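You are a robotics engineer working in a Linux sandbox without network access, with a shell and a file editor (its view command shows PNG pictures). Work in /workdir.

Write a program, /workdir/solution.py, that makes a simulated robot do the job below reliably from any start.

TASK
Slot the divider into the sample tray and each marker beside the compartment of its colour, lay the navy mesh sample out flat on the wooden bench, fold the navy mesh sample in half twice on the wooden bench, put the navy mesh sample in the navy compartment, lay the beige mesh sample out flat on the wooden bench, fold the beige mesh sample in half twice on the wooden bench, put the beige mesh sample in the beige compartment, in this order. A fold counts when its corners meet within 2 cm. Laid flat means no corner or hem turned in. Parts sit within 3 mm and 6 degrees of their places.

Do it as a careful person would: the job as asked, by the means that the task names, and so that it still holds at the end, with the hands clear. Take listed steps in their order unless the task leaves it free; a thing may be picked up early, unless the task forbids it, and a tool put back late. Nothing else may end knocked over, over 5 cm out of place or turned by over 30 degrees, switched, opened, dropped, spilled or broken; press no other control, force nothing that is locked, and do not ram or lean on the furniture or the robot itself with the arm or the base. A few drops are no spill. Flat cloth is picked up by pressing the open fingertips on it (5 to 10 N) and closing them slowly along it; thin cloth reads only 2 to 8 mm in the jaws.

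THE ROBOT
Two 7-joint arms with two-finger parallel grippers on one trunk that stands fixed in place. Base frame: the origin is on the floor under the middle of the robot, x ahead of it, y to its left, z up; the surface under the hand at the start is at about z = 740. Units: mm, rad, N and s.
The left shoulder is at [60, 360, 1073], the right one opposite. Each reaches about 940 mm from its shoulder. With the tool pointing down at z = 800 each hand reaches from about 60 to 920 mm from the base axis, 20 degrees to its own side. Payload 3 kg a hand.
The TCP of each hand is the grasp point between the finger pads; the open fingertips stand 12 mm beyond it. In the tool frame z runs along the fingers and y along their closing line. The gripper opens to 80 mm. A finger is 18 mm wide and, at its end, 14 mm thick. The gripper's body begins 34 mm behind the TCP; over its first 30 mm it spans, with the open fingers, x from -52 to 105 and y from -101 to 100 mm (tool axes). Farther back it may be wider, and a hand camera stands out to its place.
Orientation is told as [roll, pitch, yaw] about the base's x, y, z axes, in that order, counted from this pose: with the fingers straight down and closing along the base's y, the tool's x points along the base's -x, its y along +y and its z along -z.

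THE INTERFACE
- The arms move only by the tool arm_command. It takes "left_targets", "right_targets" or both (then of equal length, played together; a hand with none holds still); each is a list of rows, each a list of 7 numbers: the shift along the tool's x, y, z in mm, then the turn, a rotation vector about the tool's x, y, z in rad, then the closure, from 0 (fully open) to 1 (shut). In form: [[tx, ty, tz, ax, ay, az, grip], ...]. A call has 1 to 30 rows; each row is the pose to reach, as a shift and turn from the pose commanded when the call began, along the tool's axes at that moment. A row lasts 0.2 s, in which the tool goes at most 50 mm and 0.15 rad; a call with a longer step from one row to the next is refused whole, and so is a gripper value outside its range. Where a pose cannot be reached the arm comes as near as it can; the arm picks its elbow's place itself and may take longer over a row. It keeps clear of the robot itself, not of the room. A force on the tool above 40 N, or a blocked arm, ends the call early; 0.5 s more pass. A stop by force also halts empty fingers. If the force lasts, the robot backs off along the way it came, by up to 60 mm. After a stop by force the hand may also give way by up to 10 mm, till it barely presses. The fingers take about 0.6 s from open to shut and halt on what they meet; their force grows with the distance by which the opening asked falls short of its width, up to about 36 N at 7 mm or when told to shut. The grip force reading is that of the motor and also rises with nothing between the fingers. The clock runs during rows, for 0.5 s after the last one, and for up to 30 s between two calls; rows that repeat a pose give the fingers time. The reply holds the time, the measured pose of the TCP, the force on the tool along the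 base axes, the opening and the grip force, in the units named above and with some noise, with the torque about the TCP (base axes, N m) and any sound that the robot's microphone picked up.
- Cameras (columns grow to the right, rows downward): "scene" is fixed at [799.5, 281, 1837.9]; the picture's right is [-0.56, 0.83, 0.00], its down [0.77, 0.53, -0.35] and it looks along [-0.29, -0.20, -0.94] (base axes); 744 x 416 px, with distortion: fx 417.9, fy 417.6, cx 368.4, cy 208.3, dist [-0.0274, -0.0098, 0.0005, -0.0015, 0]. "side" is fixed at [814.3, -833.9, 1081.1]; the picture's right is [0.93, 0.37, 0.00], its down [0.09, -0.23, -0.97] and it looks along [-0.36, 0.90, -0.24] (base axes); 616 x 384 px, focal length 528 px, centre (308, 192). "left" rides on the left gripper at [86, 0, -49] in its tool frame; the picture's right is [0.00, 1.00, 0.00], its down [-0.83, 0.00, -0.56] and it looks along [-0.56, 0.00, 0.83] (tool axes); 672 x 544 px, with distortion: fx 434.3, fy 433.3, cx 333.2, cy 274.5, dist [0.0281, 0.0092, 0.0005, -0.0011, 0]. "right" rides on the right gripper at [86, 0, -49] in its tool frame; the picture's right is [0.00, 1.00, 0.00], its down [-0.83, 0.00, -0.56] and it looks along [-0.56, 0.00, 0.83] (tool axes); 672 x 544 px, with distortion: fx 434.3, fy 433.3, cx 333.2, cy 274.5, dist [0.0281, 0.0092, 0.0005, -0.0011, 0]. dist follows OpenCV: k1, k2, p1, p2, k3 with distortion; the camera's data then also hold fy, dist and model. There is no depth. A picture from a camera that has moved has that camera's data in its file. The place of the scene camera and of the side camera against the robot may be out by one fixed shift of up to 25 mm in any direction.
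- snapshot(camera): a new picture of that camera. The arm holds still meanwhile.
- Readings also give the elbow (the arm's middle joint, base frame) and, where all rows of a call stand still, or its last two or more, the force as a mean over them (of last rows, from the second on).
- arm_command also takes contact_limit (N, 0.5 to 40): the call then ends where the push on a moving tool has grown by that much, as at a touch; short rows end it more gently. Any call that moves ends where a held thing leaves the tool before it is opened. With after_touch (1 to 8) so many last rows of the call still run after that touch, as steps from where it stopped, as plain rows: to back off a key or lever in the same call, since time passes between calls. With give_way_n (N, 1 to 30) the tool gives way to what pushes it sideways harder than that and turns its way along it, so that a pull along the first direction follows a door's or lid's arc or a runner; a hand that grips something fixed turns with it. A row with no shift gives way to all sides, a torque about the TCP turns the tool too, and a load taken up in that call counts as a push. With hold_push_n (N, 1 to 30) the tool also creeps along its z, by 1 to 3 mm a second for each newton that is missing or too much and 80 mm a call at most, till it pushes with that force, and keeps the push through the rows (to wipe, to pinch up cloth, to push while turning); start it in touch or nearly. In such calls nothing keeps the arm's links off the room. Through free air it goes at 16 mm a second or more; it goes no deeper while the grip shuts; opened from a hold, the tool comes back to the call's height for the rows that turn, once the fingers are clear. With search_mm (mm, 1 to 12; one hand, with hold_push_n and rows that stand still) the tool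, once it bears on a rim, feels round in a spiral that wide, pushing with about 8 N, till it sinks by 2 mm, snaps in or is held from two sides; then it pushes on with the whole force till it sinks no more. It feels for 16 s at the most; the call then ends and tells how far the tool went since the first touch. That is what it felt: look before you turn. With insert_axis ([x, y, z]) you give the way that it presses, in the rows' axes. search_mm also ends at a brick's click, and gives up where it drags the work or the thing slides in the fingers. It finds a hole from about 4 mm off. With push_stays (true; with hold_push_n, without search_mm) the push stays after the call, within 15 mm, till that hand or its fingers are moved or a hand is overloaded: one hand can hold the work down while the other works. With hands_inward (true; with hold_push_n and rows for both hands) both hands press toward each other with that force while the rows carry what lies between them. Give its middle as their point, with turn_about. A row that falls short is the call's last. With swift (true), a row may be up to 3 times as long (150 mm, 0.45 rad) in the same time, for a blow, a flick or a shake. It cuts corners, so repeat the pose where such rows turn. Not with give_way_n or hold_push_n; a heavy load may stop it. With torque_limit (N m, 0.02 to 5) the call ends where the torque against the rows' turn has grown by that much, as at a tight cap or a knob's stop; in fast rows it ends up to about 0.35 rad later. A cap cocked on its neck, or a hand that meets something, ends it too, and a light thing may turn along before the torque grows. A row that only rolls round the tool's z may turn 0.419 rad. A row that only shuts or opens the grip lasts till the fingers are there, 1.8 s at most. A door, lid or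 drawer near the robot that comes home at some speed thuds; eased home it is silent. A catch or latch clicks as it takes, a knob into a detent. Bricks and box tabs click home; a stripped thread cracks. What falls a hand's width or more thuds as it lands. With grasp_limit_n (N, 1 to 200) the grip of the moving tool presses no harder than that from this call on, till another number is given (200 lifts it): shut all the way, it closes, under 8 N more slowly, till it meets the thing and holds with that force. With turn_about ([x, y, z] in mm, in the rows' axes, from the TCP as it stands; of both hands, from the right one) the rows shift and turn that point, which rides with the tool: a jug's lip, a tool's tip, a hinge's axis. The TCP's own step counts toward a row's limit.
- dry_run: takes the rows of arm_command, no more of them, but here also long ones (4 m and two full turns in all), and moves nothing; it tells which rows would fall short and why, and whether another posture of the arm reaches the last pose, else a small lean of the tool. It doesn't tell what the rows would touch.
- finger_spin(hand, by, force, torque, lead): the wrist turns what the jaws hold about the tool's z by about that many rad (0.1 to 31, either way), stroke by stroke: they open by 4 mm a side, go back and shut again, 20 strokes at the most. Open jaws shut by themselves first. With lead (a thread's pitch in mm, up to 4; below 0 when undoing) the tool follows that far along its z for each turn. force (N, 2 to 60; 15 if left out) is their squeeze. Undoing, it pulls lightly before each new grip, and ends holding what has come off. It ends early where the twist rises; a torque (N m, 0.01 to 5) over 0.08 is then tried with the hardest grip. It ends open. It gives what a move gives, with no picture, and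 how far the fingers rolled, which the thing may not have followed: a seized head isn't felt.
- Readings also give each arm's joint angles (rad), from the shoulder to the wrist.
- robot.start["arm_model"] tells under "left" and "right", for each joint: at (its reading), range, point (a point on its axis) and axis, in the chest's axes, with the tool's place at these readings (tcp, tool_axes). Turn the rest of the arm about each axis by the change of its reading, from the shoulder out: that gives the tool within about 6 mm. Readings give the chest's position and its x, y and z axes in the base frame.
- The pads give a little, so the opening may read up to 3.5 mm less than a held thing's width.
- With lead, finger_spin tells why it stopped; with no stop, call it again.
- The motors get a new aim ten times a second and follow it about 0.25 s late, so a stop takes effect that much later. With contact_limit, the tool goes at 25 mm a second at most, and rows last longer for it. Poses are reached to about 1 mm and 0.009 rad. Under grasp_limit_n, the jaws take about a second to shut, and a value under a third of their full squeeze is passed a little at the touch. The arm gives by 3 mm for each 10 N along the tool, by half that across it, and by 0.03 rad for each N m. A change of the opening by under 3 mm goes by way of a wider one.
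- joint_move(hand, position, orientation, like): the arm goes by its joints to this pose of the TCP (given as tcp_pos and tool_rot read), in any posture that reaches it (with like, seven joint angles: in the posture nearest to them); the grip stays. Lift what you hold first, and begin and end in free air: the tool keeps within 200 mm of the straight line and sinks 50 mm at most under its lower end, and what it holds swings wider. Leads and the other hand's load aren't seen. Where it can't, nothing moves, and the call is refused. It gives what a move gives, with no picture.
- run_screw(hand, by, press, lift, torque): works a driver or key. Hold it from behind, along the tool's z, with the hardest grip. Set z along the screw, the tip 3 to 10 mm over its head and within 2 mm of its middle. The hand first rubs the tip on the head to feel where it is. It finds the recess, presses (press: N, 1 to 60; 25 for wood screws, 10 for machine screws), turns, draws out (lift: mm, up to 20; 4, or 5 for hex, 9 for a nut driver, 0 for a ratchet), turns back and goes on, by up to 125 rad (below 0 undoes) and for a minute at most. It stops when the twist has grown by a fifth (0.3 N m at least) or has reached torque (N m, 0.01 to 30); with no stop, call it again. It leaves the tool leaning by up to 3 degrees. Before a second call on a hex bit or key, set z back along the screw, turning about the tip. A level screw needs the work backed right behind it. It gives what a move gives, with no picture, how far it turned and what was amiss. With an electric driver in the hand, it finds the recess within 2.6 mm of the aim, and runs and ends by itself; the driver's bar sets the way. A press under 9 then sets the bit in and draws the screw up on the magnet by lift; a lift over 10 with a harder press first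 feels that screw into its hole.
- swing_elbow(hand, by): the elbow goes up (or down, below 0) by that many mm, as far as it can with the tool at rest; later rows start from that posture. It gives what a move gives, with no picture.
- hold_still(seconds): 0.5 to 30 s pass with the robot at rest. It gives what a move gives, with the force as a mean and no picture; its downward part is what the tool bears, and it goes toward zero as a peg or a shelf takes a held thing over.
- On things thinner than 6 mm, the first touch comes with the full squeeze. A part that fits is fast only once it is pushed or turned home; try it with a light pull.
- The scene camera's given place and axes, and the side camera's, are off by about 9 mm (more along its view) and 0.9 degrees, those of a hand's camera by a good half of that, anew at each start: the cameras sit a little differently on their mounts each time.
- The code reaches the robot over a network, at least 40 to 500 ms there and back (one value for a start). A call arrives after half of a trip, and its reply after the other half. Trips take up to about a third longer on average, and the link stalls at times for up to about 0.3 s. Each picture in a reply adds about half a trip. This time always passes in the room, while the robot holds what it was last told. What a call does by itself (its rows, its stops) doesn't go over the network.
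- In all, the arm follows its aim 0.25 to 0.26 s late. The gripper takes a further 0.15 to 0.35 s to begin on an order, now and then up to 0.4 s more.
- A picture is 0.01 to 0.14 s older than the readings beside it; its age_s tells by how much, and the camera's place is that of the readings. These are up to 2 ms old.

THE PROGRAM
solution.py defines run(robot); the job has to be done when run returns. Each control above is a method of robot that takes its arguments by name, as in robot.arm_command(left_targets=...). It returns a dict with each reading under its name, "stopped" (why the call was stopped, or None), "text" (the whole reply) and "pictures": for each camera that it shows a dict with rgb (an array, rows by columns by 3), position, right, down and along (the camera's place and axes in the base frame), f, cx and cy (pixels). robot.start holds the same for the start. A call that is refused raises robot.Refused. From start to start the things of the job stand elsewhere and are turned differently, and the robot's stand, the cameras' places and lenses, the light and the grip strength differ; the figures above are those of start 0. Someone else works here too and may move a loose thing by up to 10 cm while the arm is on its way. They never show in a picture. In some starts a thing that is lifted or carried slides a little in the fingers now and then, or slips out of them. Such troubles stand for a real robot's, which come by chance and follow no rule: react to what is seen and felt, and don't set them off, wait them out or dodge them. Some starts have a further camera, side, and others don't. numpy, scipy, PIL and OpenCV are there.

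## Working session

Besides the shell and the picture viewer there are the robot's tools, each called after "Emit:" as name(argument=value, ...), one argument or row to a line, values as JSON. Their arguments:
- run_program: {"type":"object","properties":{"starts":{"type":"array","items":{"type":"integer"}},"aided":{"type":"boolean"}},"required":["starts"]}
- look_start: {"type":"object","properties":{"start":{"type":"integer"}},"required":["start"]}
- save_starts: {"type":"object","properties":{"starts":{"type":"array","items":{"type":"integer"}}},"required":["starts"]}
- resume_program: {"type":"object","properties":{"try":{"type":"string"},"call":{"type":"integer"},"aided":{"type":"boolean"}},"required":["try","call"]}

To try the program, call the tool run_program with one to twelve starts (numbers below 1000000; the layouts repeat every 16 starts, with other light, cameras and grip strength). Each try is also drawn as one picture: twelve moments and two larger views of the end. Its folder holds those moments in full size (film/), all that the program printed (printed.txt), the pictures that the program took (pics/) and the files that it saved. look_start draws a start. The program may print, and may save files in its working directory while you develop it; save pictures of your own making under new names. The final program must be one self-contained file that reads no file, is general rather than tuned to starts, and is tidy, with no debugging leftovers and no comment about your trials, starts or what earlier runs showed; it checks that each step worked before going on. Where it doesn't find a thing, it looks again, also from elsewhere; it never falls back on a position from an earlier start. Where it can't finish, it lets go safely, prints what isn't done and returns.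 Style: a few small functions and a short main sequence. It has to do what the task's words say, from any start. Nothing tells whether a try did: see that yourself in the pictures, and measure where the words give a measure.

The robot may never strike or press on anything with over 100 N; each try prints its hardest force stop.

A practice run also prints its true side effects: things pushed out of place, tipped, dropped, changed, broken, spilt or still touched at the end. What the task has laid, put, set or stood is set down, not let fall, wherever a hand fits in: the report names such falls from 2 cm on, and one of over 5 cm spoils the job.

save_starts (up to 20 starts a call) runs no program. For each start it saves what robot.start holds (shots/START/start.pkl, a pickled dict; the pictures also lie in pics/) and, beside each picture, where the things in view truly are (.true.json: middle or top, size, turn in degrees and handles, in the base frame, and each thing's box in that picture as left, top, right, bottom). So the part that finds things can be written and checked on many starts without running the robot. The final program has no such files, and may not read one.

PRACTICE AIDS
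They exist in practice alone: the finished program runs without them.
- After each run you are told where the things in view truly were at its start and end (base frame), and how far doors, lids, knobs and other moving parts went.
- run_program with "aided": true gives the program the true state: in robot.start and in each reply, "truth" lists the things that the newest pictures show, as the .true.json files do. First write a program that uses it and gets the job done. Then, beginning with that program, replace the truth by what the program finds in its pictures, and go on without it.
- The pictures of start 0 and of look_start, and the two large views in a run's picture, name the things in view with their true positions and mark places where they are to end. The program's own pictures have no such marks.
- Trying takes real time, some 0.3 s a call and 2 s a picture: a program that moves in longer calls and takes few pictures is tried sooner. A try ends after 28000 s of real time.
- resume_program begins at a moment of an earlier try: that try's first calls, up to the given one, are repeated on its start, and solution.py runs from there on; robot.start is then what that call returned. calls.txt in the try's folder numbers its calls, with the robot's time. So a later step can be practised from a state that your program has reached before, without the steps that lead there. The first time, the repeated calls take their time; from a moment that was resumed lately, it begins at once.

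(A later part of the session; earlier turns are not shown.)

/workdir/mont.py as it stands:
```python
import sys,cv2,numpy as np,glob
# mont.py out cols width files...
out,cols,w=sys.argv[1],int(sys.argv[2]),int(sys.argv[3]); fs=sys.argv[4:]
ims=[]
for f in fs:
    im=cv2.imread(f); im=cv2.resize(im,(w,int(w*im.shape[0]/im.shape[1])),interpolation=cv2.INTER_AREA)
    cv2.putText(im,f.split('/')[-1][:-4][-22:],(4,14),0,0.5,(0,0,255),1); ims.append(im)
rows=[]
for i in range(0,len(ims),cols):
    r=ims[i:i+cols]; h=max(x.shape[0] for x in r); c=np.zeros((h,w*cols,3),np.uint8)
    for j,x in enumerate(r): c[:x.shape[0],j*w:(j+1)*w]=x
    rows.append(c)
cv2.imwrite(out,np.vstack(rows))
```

View /workdir/v/a.png

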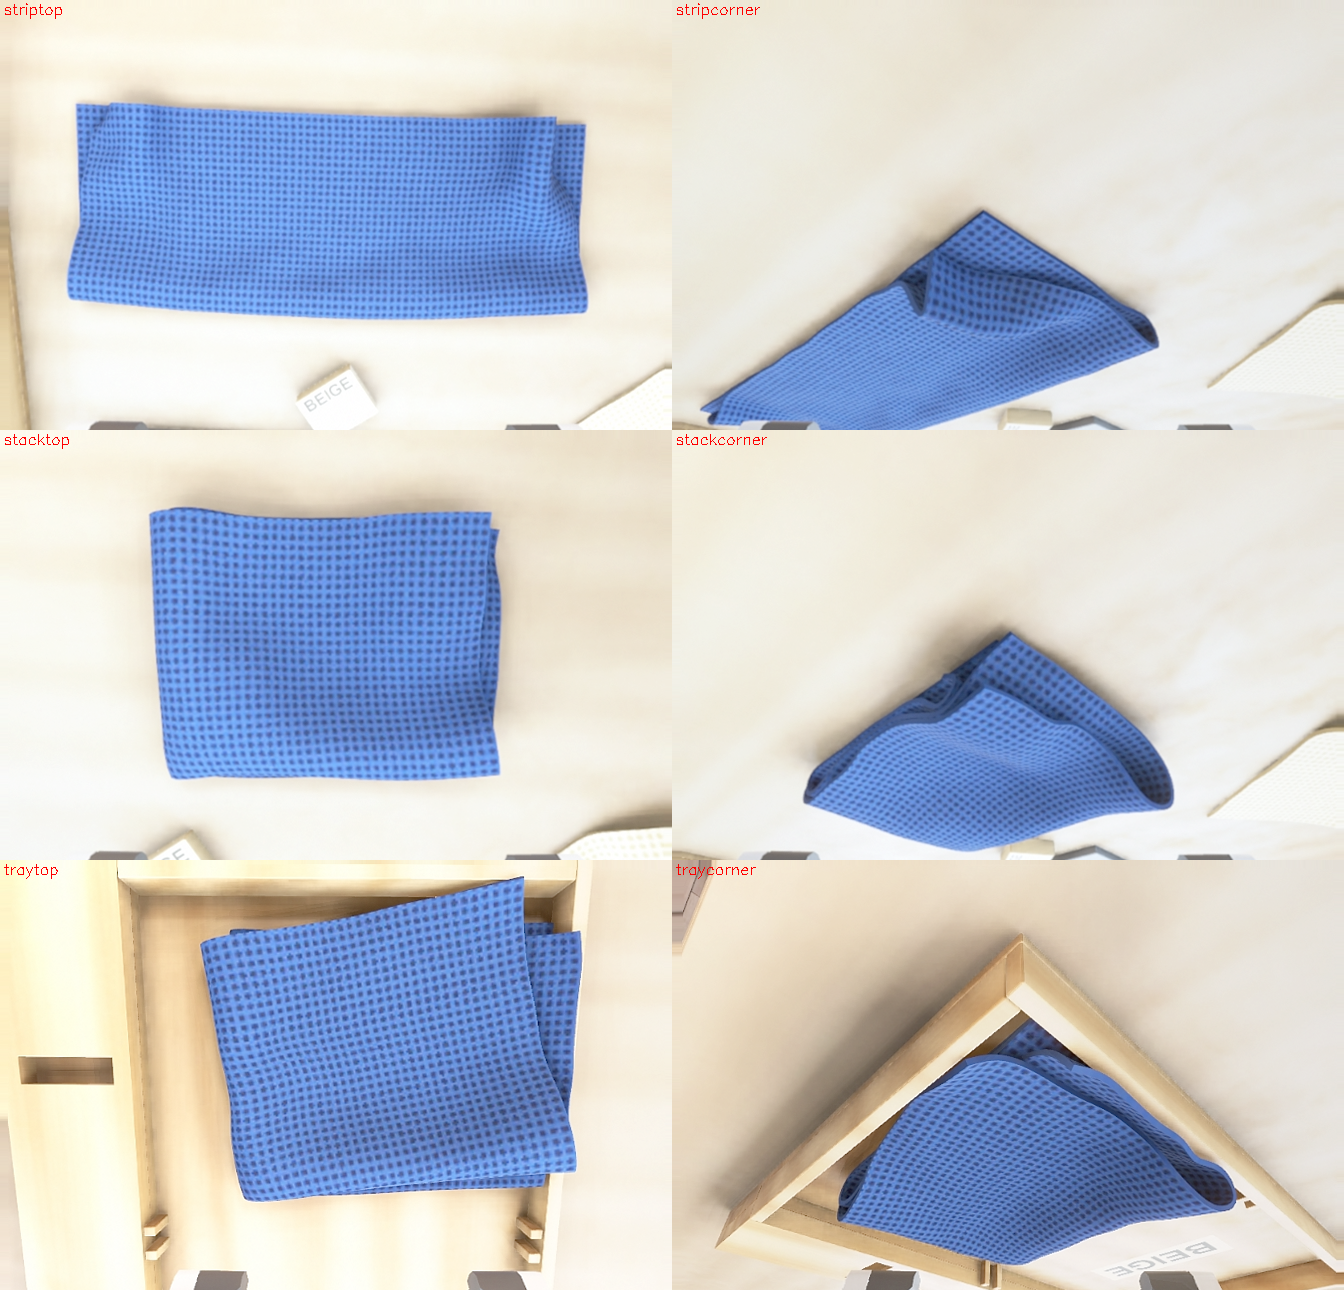

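```bash
cd /workdir && grep -n -E "snap|fold|stow|pinched" runs/030_start12/log.txt | sed -n 18,60p | cut -c1-80; ls runs/030_start12/pics | head -80 | tr '\n' ' '; ls runs/030_start12/film; cat exp/lay.py | sed -n 1,200p | cut -c1-220
```

```text
93:pinched [0.0]
98:  #76 snap left
103:  #80 snap left
105:  #81 snap right
111:pinched [5.4, 4.4]
116:  #89 snap left
118:  #90 snap right
121:fold1 255.003 370.723 [array([ 0.51908338,  1.16195209, 20.3       ]), array
122:  #92 snap left
123:  #93 snap right
129:  #99 snap left
133:  #102 snap left
137:  #106 snap left
142:  #111 snap right
147:pinched [8.4]
149:fold2 right 8.4 [-0.51, -0.2, 45.8]
150:  #117 snap right
156:  #123 snap left
161:  #127 snap left
165:  #131 snap left
168:  #134 snap right
174:  #139 snap right
179:pinched [10.0]
182:stow 8.5
187:  #150 snap right
191:  #154 snap right
196:  #159 snap left
202:  #162 snap left
208:pinched [7.0]
214:  #172 snap left
218:  #175 snap left
224:  #179 snap left
226:  #180 snap right
232:pinched [7.2, 8.4]
242:  #193 snap left
248:  #196 snap left
254:pinched [6.4]
260:  #206 snap left
266:  #210 snap left
268:  #211 snap right
274:pinched [4.8, 8.1]
284:  #224 snap left
291:  #228 snap right
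000_left.json 000_left.png 000_right.json 000_right.png 000_scene.json 000_scene.png 000_side.json 000_side.png 005_right.json 005_right.png 008_right.json 008_right.png 012_right.json 012_right.png 016_right.json 016_right.png 021_left.json 021_left.png 026_right.json 026_right.png 031_left.json 031_left.png 036_left.json 036_left.png 038_right.json 038_right.png 056_left.json 056_left.png 060_left.json 060_left.png 065_left.json 065_left.png 066_right.json 066_right.png 083_left.json 083_left.png 086_left.json 086_left.png 097_left.json 097_left.png 102_left.json 102_left.png 103_right.json 103_right.png 113_left.json 113_left.png 114_right.json 114_right.png 116_left.json 116_left.png 117_right.json 117_right.png 124_left.json 124_left.png 128_left.json 128_left.png 132_left.json 132_left.png 138_right.json 138_right.png 145_right.json 145_right.png 152_left.json 152_left.png 156_left.json 156_left.png 161_left.json 161_left.png 164_right.json 164_right.png 170_right.json 170_right.png 182_right.json 182_right.png 187_right.json 187_right.png 192_left.json 192_left.png 195_left.json 195_left.png 00_0s.png
01_28s.png
02_54s.png
03_81s.png
04_109s.png
05_140s.png
06_176s.png
07_223s.png
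08_276s.png
09_344s.png
10_429s.png
11_509s.png
def stretch(b, x, y, z, D0, D1, Rr, Rl):
    b.go(right=(A(x,y-D0/2,z),Rr), left=(A(x,y+D0/2,z),Rl), step=35, turn=0.14)
    b.go(right=(A(x,y-D1/2,z),), left=(A(x,y+D1/2,z),), step=5, contact_limit=2.5)
    D = b.cmd['left'][0][1]-b.cmd['right'][0][1]
    log('D', D)
    return D
def release(b, *hs, up=120):
    b.go(**{h:(None,None,0.3) for h in hs}, rows=3)
    b.go(**{h:(b.cmd[h][0]+A(0,0,up),) for h in hs}, step=30)
def drag(b, way, y, D):
    b.go(right=[(A(x,y-D/2,z),) for x,z in way], left=[(A(x,y+D/2,z),) for x,z in way], step=32)
def lay_navy(b, variant=0):
    T = b.truth
    a = A(*T['navy mesh sample']['corners'][1]); c = A(*T['navy mesh sample']['corners'][3])
    edge = T['wooden bench']['top'][0]-405; wall = T['sample tray']['centre'][1]+155
    da = A(-0.087,0.996,0)
    pa = a+da*47; pc = c+A(0,-38,0)
    Rc = rpy(0,0,0) if variant == 0 else rpy(0,0,-np.pi/2)
    b.go(right=(A(pa[0],pa[1]-30,900), rpy(0,0,yaw_of(-da))), left=(A(pc[0],pc[1]+30,900),Rc), turn=0.145)
    pinch(b, {'right': (pa, rpy(0,0,yaw_of(-da)), 50), 'left': (pc, Rc, 70)}, push=6, rows=15, z=745)
    ym = wall+215
    b.go(**{h:(b.cmd[h][0]+A(0,0,150),) for h in ('left','right')})
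    D = stretch(b, edge+120, ym, 1130, 250, 450, rpy(0,0,np.radians(110)), Rc)
    b.snap('side')
    drag(b, [(edge-10,1130),(edge-10,1060),(edge+80,980),(edge+220,850),(edge+345,768)], ym, D-10)
    release(b,'left','right')
    look_cloth(b, edge+210, ym); show(b,'navy')
def lay_beige(b, variant=0):
    T = b.truth
    edge = T['wooden bench']['top'][0]-405; wall = T['sample tray']['centre'][1]+155
    a = A(*T['navy mesh sample']['corners'][1]); da = A(-0.087,0.996,0); pa = a+da*47
    b.go(right=(A(pa[0],pa[1]-30,900), rpy(0,0,yaw_of(-da))), turn=0.145)
    pinch(b, {'right': (pa, rpy(0,0,yaw_of(-da)), 50)}, push=6, rows=15)
    b.go(right=[(A(480,0,1050),),(A(500,wall-420,1000),),(A(500,wall-600,800),)], step=48); release(b,'right')
    def corner(i):
        t = T['beige mesh sample']; c = A(*t['corners'][i]); d = A(*t['centre'])-c; d[2]=0; d/=np.linalg.norm(d)
        return c, d
    c, d = corner(1)
    pinch(b, {'left': (c+d*47, rpy(0,0,yaw_of(d)), 50)}, push=6, rows=15)
    p = b.cmd['left'][0]
    b.go(left=[(p+A(0,0,15),),(p+A(-150,10,15),),(A(edge+130,wall+150,770),)], step=30)
    release(b,'left')
    look_cloth(b, edge+210, wall+300); show(b,'beige')
def rect(b, name):
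    c = np.array(b.truth[name+' mesh sample']['corners'])
    m = c.mean(0); o = {}
    for p in c: o[('f' if p[0]>m[0] else 'n')+('l' if p[1]>m[1] else 'r')] = p
    return o
def unit(v):
    v = np.array(v, float); v[2] = 0
    return v/np.linalg.norm(v)
def pinch2(b, spec, push=6, rows=14, z=742, shut=1.0):
    b.go(**{h: (A(p[0], p[1], z+70), R, 1-w/80) for h, (p, R, w) in spec.items()}, step=45, turn=0.145)
    b.go(**{h: (A(p[0], p[1], z+15),) for h, (p, R, w) in spec.items()}, step=20)
    b.go(**{h: (None,) for h in spec}, rows=3, hold_push_n=push)
    return b.go(**{h: (None, None, shut) for h in spec}, rows=rows, hold_push_n=push)
def lean(R, axis, ang):
    return Rot.from_rotvec(np.array(axis)*ang).as_matrix()@R
def close_on(b, spec, shift=None, push=6, rows=14, z=742, shut=0.985):
    b.go(**{h: (A(p[0], p[1], z+60), R, 1-w/80) for h, (p, R, w) in spec.items()}, step=45, turn=0.145)
    b.go(**{h: (A(p[0], p[1], z+16),) for h, (p, R, w) in spec.items()}, step=20)
    b.go(**{h: (None,) for h in spec}, rows=3, hold_push_n=push)
    return b.go(**{h: (b.cmd[h][0]+(shift[h] if shift else 0), None, shut) for h in spec}, rows=rows, hold_push_n=push)
def fold1(b, th=50, off=22, hem=14, w=50, side=38, ztop=115, zend=770, pics=True):
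    c = rect(b,'navy')
    b.go(left=(A(500,300,950),rpy(0,0,-np.pi/2)), right=(A(500,-250,950),rpy(0,0,np.pi/2)), turn=0.145, step=48)
    e = unit(c['fl']-c['fr']); n = A(e[1],-e[0],0); yaw = np.arctan2(n[1],n[0])
    R = rpy(0,0,yaw+np.pi)
    b.go(left=(A(520,220,900),rpy(0,0,-2.9)), right=(A(520,-180,900),rpy(0,0,2.9)), turn=0.145, step=48)
    close_on(b, {'right': (c['fr']+e*side-n*hem, R, w), 'left': (c['fl']-e*side-n*hem, R, w)}, shift={'right': e*(w/2-4), 'left': -e*(w/2-4)})
    W = np.dot(c['fl']-c['nl'], n)
    path = {}
    for h in ('left','right'):
        p = b.cmd[h][0]; L = W-hem-off; path[h] = []
        for u in np.linspace(0,1,9)[1:]:
            a = np.pi*u
            q = p - n*L*(1-np.cos(a))/2 + A(0,0,ztop*np.sin(a)+(zend-p[2])*u)
            path[h].append((q, lean(R, e, -np.radians(th)*min(1,u*1.3))))
    b.go(**path, step=30)
    if pics: b.snap('side'); b.snap('left')
    b.go(left=(None,None,0.3), right=(None,None,0.3), rows=4)
    if pics: b.snap('left')
    b.go(**{h:[(b.cmd[h][0]-n*40+A(0,0,15),),(b.cmd[h][0]-n*50+A(0,0,120),R)] for h in path}, step=20)
    b.go(left=(A(400,300,1000),rpy(0,0,-np.pi/2)), right=(A(400,-350,1000),rpy(0,0,np.pi/2)), turn=0.145, step=48)
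    m = sum(c.values())/4
    look_cloth(b, m[0], m[1]); b.snap('side'); show(b,'navy')
def arc(p, d, L, ztop, zend, R=None):
    return [(p + d*L*(1-np.cos(np.pi*u))/2 + A(0,0,ztop*np.sin(np.pi*u)+(zend-p[2])*u), R) for u in np.linspace(0,1,9)[1:]]
def fold1v(b, off=55, hem=14, w=50, side=38, ztop=105, zend=772, pics=True, name='navy'):
    c = rect(b,name)
    e = unit(c['fl']-c['fr']); n = A(e[1],-e[0],0); yaw = np.arctan2(n[1],n[0])
    R = rpy(0,0,yaw)
    b.go(left=(c['fl']+A(0,0,180),R), right=(c['fr']+A(0,0,180),R), turn=0.145, step=48)
    close_on(b, {'right': (c['fr']+e*side-n*hem, R, w), 'left': (c['fl']-e*side-n*hem, R, w)}, shift={'right': e*(w/2-6), 'left': -e*(w/2-6)})
    W = np.dot(c['fl']-c['nl'], n)
    b.go(**{h: arc(b.cmd[h][0], -n, W-hem-off, ztop, zend) for h in ('left','right')}, step=30)
    if pics: b.snap('side'); b.snap('left')
    b.go(left=(None,None,0.3), right=(None,None,0.3))
    b.go(**{h:[(b.cmd[h][0]-n*20+A(0,0,40),),(b.cmd[h][0]-n*20+A(0,0,120),R)] for h in ('left','right')}, step=20)
    if pics: b.snap('left')
    m = sum(c.values())/4
    look_cloth(b, m[0], m[1]); show(b,name)
def fold2v(b, off=55, hem=16, w=64, ztop=140, zend=782, push=6, name='navy', bias=0):
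    c = rect(b,name)
    e = unit(c['fl']-c['fr']); n = A(e[1],-e[0],0); yaw = np.arctan2(n[1],n[0])
    R = rpy(0,0,yaw+np.pi/2)
    park(b,'left')
    m = (c['fr']+c['nr'])/2+e*hem+n*bias
    b.go(right=(m+A(0,0,180),R), turn=0.145, step=48)
    close_on(b, {'right': (m, R, w)}, push=push, z=746); b.snap('right')
    L = np.linalg.norm(c['fl']-c['fr'])
    P = arc(b.cmd['right'][0], e, L-hem-off, ztop, zend)
    b.go(right=P[:3], step=30); b.snap('side')
    b.go(right=P[3:], step=30); b.snap('side')
    b.go(right=(None,None,0.1))
    p = b.cmd['right'][0]
    b.go(right=[(p+e*20+A(0,0,40),),(p+e*20+A(0,0,120),)], step=20)
    m = sum(c.values())/4
    park(b,'right'); topview(b,'left',m[0]+20,m[1]+90,280,pitch=0.4); b.snap('side'); show(b,name)
def runno():
    import os
    return int(os.path.basename(os.getcwd()).split('_')[0])
def fold2l(b, h='left', yawo=-np.pi/2, th=50, off=50, hem=16, w=64, ztop=120, zend=830, push=6, name='navy', bias=0):
    c = rect(b,name)
    e = unit(c['fl']-c['fr']); n = A(e[1],-e[0],0); yaw = np.arctan2(n[1],n[0])
    R = rpy(0,0,yaw+yawo); o = 'left' if h=='right' else 'right'
    park(b,o)
    m = (c['fr']+c['nr'])/2+e*hem+n*bias
    b.go(**{h:(m+A(0,0,180),R)}, turn=0.145, step=48)
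    close_on(b, {h: (m, R, w)}, push=push, z=746)
    L = np.linalg.norm(c['fl']-c['fr'])
    P = arc(b.cmd[h][0], e, L-hem-off, ztop, zend)
    P = [(p, lean(R, n, -np.radians(th)*min(1,(i+1)/6))) for i,(p,_) in enumerate(P)]
    b.go(**{h:P}, step=30); b.snap('side')
    b.go(**{h:(None,None,0.1)})
    p = b.cmd[h][0]
    b.go(**{h:[(p+e*30+A(0,0,30),),(p+e*40+A(0,0,120),R)]}, step=20)
    m = sum(c.values())/4
    if h=='right': park(b,'right')
    topview(b,'left',m[0]+20,m[1]+90,280,pitch=0.4); b.snap('side'); show(b,name)
def fold1l(b, th=45, off=85, hem=14, w=50, side=38, ztop=105, zend=802, name='navy'):
    c = rect(b,name)
    e = unit(c['fl']-c['fr']); n = A(e[1],-e[0],0); yaw = np.arctan2(n[1],n[0])
    R = rpy(0,0,yaw); H = ('left','right')
    b.go(left=(c['fl']+A(0,0,180),R), right=(c['fr']+A(0,0,180),R), turn=0.145, step=48)
    close_on(b, {'right': (c['fr']+e*side-n*hem, R, w), 'left': (c['fl']-e*side-n*hem, R, w)}, shift={'right': e*(w/2-6), 'left': -e*(w/2-6)})
    W = np.dot(c['fl']-c['nl'], n)
    b.go(**{h: [(p, lean(R, e, -np.radians(th)*min(1,(i+1)/7))) for i,(p,_) in enumerate(arc(b.cmd[h][0], -n, W-hem-off, ztop, zend))] for h in H}, step=30)
    b.snap('side')
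    b.go(left=(None,None,0.3), right=(None,None,0.3))
    b.go(**{h:[(b.cmd[h][0]+A(0,0,50),),(b.cmd[h][0]+n*30+A(0,0,120),R)] for h in H}, step=25)
    m = sum(c.values())/4
    park(b,'right'); topview(b,'left',m[0]-40,m[1],330,pitch=0.5); show(b,name)
LOW = [(0.04,25),(0.13,55),(0.3,75),(0.5,68),(0.68,35),(0.8,16),(1.0,13)]
def fold1c(b, mode, off=50, spread=12, name='navy', prof=LOW):
    c = rect(b,name)
    e = unit(c['fl']-c['fr']); n = A(e[1],-e[0],0); yaw = np.arctan2(n[1],n[0])
    H = ('left','right'); S = {'left':1,'right':-1}; C = {'left':c['fl'],'right':c['fr']}
    y0, y1, w, side, hem, sh = {'diag': (135,90,44,27,27,0), 'perp': (0,0,50,38,14,19), 'par': (90,90,50,14,36,0)}[mode]
    R0 = {h: rpy(0,0,yaw-S[h]*np.radians(y0)) for h in H}; R1 = {h: rpy(0,0,yaw-S[h]*np.radians(y1)) for h in H}
    b.go(**{h:(C[h]+A(0,0,180),R0[h]) for h in H}, turn=0.145, step=48)
    close_on(b, {h: (C[h]-S[h]*e*side-n*hem, R0[h], w) for h in H}, shift={h: -S[h]*e*sh for h in H})
    W = np.dot(c['fl']-c['nl'], n); L = W-hem-off
    b.go(**{h: [(b.cmd[h][0]-n*L*u+A(0,0,z)+S[h]*e*spread*min(1,u*3), R1[h] if u>0.2 else R0[h]) for u,z in prof] for h in H}, step=25)
    b.snap('side'); b.snap('left')
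    b.go(left=(None,None,0.3), right=(None,None,0.3))
    b.go(**{h:[(b.cmd[h][0]-n*15+A(0,0,30),),(b.cmd[h][0]-n*15+A(0,0,120),)] for h in H}, step=25)
    m = sum(c.values())/4
    park(b,'right'); topview(b,'left',m[0]-40,m[1],330,pitch=0.5); show(b,name)
MID = [(0.03,30),(0.12,70),(0.28,100),(0.48,108),(0.66,80),(0.82,42),(0.92,24),(1.0,20)]
def fold1p(b, off=62, spread=2, name='navy', prof=MID, w=50, side=14, hem=36):
    c = rect(b,name)
    e = unit(c['fl']-c['fr']); n = A(e[1],-e[0],0); yaw = np.arctan2(n[1],n[0])
    H = ('left','right'); S = {'left':1,'right':-1}; C = {'left':c['fl'],'right':c['fr']}
    R = {h: rpy(0,0,yaw-S[h]*np.pi/2) for h in H}
    b.go(**{h:(C[h]+A(0,0,180),R[h]) for h in H}, turn=0.145, step=48)
    close_on(b, {h: (C[h]-S[h]*e*side-n*hem, R[h], w) for h in H}, shift={h: -n*(w/2-3) for h in H})
    path = {}
    for h in H:
        p = b.cmd[h][0]; q = c['n'+h[0]]+n*off-S[h]*e*(side-spread); q[2] = p[2]
        path[h] = [(p+(q-p)*u+A(0,0,z),) for u,z in prof]
    b.go(**path, step=25)
    b.snap('side'); b.snap('left')
    b.go(left=(None,None,0.3), right=(None,None,0.3))
    b.go(**{h:[(b.cmd[h][0]+A(0,0,30),),(b.cmd[h][0]+A(0,0,120),)] for h in H}, step=25)
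    m = sum(c.values())/4
    park(b,'right'); topview(b,'left',m[0]-40,m[1],330,pitch=0.5); show(b,name)
MID2 = [(0.03,35),(0.12,85),(0.28,125),(0.48,135),(0.66,100),(0.82,55),(0.92,36),(1.0,32)]
def fold2p(b, mode='par', off=65, w=64, push=6, name='navy', bias=0, prof=MID2, h='left', th=0):
    c = rect(b,name)
    e = unit(c['fl']-c['fr']); n = A(e[1],-e[0],0); yaw = np.arctan2(n[1],n[0])
    R = rpy(0,0,yaw+(0 if mode=='par' else -np.pi/2))
    hem = w/2+12 if mode=='par' else 14
    m = (c['fr']+c['nr'])/2+e*hem+n*bias
    b.go(**{h:(m+A(0,0,180),R)}, turn=0.145, step=48)
    close_on(b, {h: (m, R, w)}, push=push, z=746, shift={h: e*(w/2-4)*(mode=='par')}); b.snap(h)
    p = b.cmd[h][0]; q = (c['fl']+c['nl'])/2-e*off+n*bias; q[2] = p[2]
    b.go(**{h:[(p+(q-p)*u+A(0,0,z), lean(R,n,-np.radians(th)*u)) for u,z in prof]}, step=25); b.snap('side'); b.snap(h)
    b.go(**{h:(None,None,0.1)})
    p = b.cmd[h][0]
```

```bash
cd /workdir && sed -n 200,300p exp/lay.py | cut -c1-220; P=runs/030_start12/pics; python mont.py v/a.png 3 500 $P/113_left.png $P/116_left.png $P/117_right.png $P/138_right.png $P/145_right.png runs/030_start12/film/08_276s.png
```

```text
    p = b.cmd[h][0]
    b.go(**{h:[(p+A(0,0,40),),(p+A(0,0,120),R)]}, step=20)
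    m = sum(c.values())/4
    topview(b,'left',m[0]+10,m[1]+90,280,pitch=0.4); show(b,name)
def fold1n(b, x0, name='navy', w=50, side=38, hem=15):
    c = rect(b,name)
    e = unit(c['nl']-c['nr']); n = A(e[1],-e[0],0); yaw = np.arctan2(n[1],n[0])
    H = ('left','right'); S = {'left':1,'right':-1}; C = {'left':c['nl'],'right':c['nr']}
    R = rpy(0,0,yaw)
    b.go(**{h:(C[h]+A(40,0,180),R) for h in H}, turn=0.145, step=48)
    close_on(b, {h: (C[h]-S[h]*e*side+n*hem, R, w) for h in H}, shift={h: -S[h]*e*(w/2-6) for h in H})
    D = np.linalg.norm(b.cmd['left'][0]-b.cmd['right'][0])+6; ym = (C['left'][1]+C['right'][1])/2
    way = [(x0-20,850),(x0-40,1050),(x0-10,1045),(x0+40,1000),(x0+165,895)]
    b.go(**{h:[(A(x,ym+S[h]*D/2,z),rpy()) for x,z in way] for h in H}, step=32); b.snap('side')
    way = [(x0+150,865),(x0+100,810),(x0+60,785)]
    b.go(**{h:[(A(x,ym+S[h]*D/2,z),rpy()) for x,z in way] for h in H}, step=25); b.snap('side'); b.snap('left'); show(b,name)
    c = rect(b,name); C = {'left':c['nl'],'right':c['nr']}
    e = unit(c['nl']-c['nr']); n = A(e[1],-e[0],0); m = (C['left']+C['right'])/2+n*hem; m[2]=0
    b.go(**{h:[(m+S[h]*e*D/2+A(0,0,z),rpy(0,0,np.arctan2(n[1],n[0]))) for z in (772,763)] for h in H}, step=15); b.snap('left')
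    b.go(left=(None,None,0.3), right=(None,None,0.3))
    b.go(**{h:[(b.cmd[h][0]+A(0,0,30),),(b.cmd[h][0]+A(0,0,120),)] for h in H}, step=25)
    park(b,'right'); topview(b,'left',x0+70,ym,330,pitch=0.5); show(b,name)
def carry(b, name='navy', w=78, hem=18, push=7, mode='perp'):
    c = rect(b,name); comp = A(453,-319,746)
    e = unit(c['fl']+c['nl']-c['fr']-c['nr']); n = A(e[1],-e[0],0); yaw = np.arctan2(n[1],n[0])
    R = rpy(0,0,yaw+np.pi/2); park(b,'left')
    m = (c['fl']+c['nl'])/2-e*hem-n*8
    b.go(right=(m+A(0,0,180),R), turn=0.145, step=48)
    close_on(b, {'right': (m, R, w)}, push=push, z=754, rows=16); b.snap('right')
    R = rpy(0,0,np.pi/2); p = b.cmd['right'][0]
    b.go(right=[(p+A(0,-15,50),),(p+A(0,-70,150),),(p+A(0,-130,230),R)], step=25); b.snap('side')
    b.go(right=(comp+A(-8,-45,225),), step=30); b.snap('side')
    b.go(right=[(comp+A(-8,-40,175),),(comp+A(-8,10,110),),(comp+A(-8,55,55),),(comp+A(-8,72,30),)], step=20); b.snap('side')
    b.go(right=(None,None,0.05)); p = b.cmd['right'][0]
    b.go(right=[(p+A(0,0,40),),(p+A(0,0,120),R)], step=20)
    topview(b,'right',comp[0]+10,comp[1],280,pitch=0.4); b.snap('side'); show(b,name)
def carry2(b, name='navy', w=56, inset=12, push=5, high=True):
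    c = rect(b,name); comp = A(453,-319,746)
    e = unit(c['fl']+c['nl']-c['fr']-c['nr']); n = A(e[1],-e[0],0); yaw = np.arctan2(n[1],n[0])
    R = rpy(0,0,yaw); park(b,'left')
    m = (c['fr']+c['nr'])/2+e*inset
    b.go(right=(m+A(0,0,120),R,1-w/80), turn=0.145, step=48)
    b.go(right=(A(m[0],m[1],766),), step=20); b.go(right=(None,), rows=5, hold_push_n=push); b.snap('right')
    b.go(right=(b.cmd['right'][0]+e*(w/2-9), None, 0.95), rows=12, hold_push_n=push); b.snap('right')
    R = rpy(); p = b.cmd['right'][0]
    if high:
        b.go(right=[(p+A(0,10,50),),(p+A(0,50,130),),(p+A(0,60,220),R)], step=25); b.snap('side')
        b.go(right=(comp+A(0,150,215),), step=30); b.snap('side')
        b.go(right=[(comp+A(0,110,170),),(comp+A(0,20,100),),(comp+A(0,-45,55),),(comp+A(0,-62,26),)], step=20); b.snap('side')
    else:
        b.go(right=[(p+A(0,0,30),),(p+A(-20,-60,80),R),(comp+A(0,150,100),)], step=25); b.snap('side')
        b.go(right=[(comp+A(0,20,90),)], step=25); b.snap('side')
        b.go(right=[(comp+A(0,-45,55),),(comp+A(0,-62,26),)], step=20); b.snap('side')
    b.go(right=(None,None,0.35)); p = b.cmd['right'][0]
    b.go(right=[(p+A(0,0,40),),(p+A(0,0,120),R)], step=20)
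    topview(b,'right',comp[0]+10,comp[1],280,pitch=0.4); show(b,name)
```

View /workdir/v/a.png

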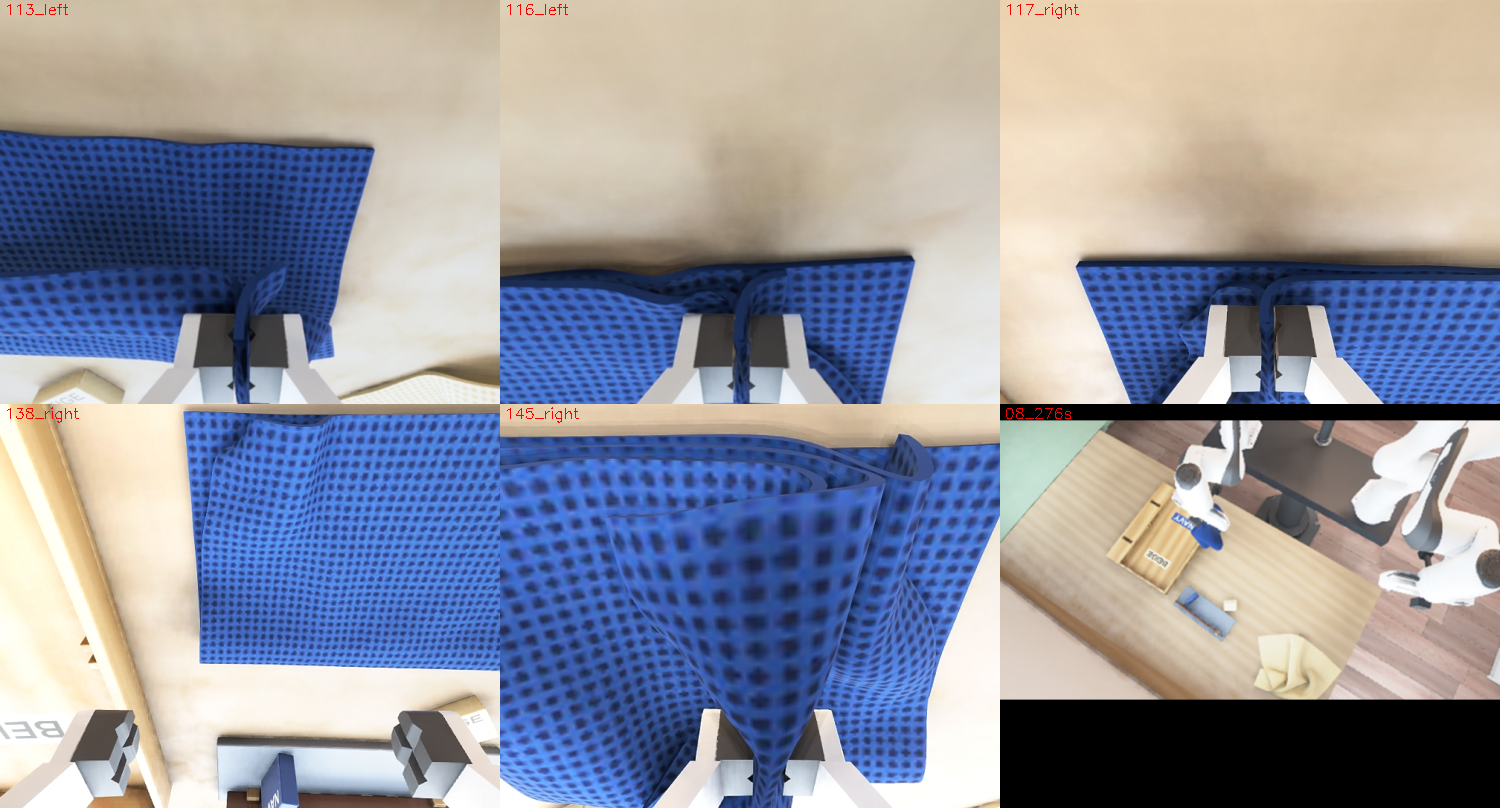

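```bash
cd /workdir && cat exp/e3.py exp/e4.py | cut -c1-200 | head -70; ls runs/006_start5 runs/006_start5/pics runs/007_start9/pics runs/005_start5/pics | grep -v json | tr '\n' ' '
```

```text
def run(robot):
    b = Bot(robot); n = startno(); t0=time.time(); log(t0)
    T = b.truth
    b.go(right=(A(450,-500,1050),))
    k = [1,2,3,4,5,6,7,8,9,10,11,12].index(n)
    w, push, rows = [(36,7,6),(50,7,6),(64,7,6),(36,10,15),(50,10,15),(64,10,15),(36,5,15),(50,5,15),(26,10,15),(36,15,15),(50,15,15),(50,7,25)][k]
    for j,(ang, inset) in enumerate([(90, 22+w/2),(45, 32+w*0.65),(0, 28+w/2),(90,40+w/2)]):
        c = A(*T['navy mesh sample']['corners'][1])
        p = c+A(0,inset,0); R = rpy(0,0,np.radians(ang))
        r = pinch(b, {'left': (p, R, w)}, push=push, rows=rows)
        w0 = r['left_grip_width']
        r = b.go(left=(p+A(0,0,55),), step=20); b.snap('left')
        log('RES', (w,push,rows), ang, inset, w0, r['left_grip_width'])
        b.go(left=(p+A(0,0,18),), step=20)
        b.go(left=(None,None,1-w/80), rows=3)
        b.go(left=(p+A(0,0,120),rpy())); b.snap('left')
    log(time.time()-t0)
def run(robot):
    b = Bot(robot); n = startno(); t0=time.time(); log(t0)
    T = b.truth
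    k = [4,5,9,10,12,15].index(n)
    ang, w, inset = [(90,50,47),(90,50,47),(45,50,62),(135,50,62),(0,56,58),(0,56,58)][k]
    offs = [(0,90,180),(-90,45,0),(0,45,-45),(0,-45,45),(0,90,180),(180,45,0)][k]
    c = A(*T['navy mesh sample']['corners'][1]); m = A(*T['navy mesh sample']['centre'])
    topview(b,'left',m[0]+20,m[1],330)
    b.go(left=(A(450,600,1150),rpy()))
    p = c+A(0,inset,0); R = rpy(0,0,np.radians(ang))
    b.go(right=(A(c[0],c[1],950),rpy(0,0,np.radians(ang)/2)))
    r = pinch(b, {'right': (p, R, w)}, push=6, rows=15)
    for o in offs:
        b.go(right=(c+A(20,120,540),), step=45)
        y0 = rpy(0,0,np.radians(ang+o))
        b.go(right=(c+A(20,170,540),rpy(0,0,np.radians(ang+o/2))), turn=0.15); b.go(right=(None,y0), turn=0.15)
        b.go(right=[(c+A(20,150,430),),(c+A(20,0,180),),(c+A(20,-230,35),)], step=45)
        topview(b,'left',c[0]+20,c[1]+30,400,pitch=0.4)
        b.go(left=(A(450,600,1150),rpy()))
    log(time.time()-t0)
runs/005_start5/pics: 000_left.png 000_right.png 000_scene.png 000_side.png 009_left.png 014_left.png 021_left.png 026_left.png 033_left.png 038_left.png 045_left.png 050_left.png  runs/006_start5: calls.txt film film.png log.txt pics printed.txt solution.py  runs/006_start5/pics: 000_left.png 000_right.png 000_scene.png 000_side.png 002_left.png 018_left.png 027_left.png 037_left.png  runs/007_start9/pics: 000_left.png 000_right.png 000_scene.png 000_side.png 006_left.png 008_left.png 011_right.png 025_side.png 026_scene.png 029_side.png 030_left.png 036_left.png 
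```

```bash
cd /workdir && python mont.py v/a.png 6 260 $(for s in 4 5 9 10 12 15; do ls runs/006_start$s/pics/*_left.png | tail -3; done)
```

```text
(no output)
```

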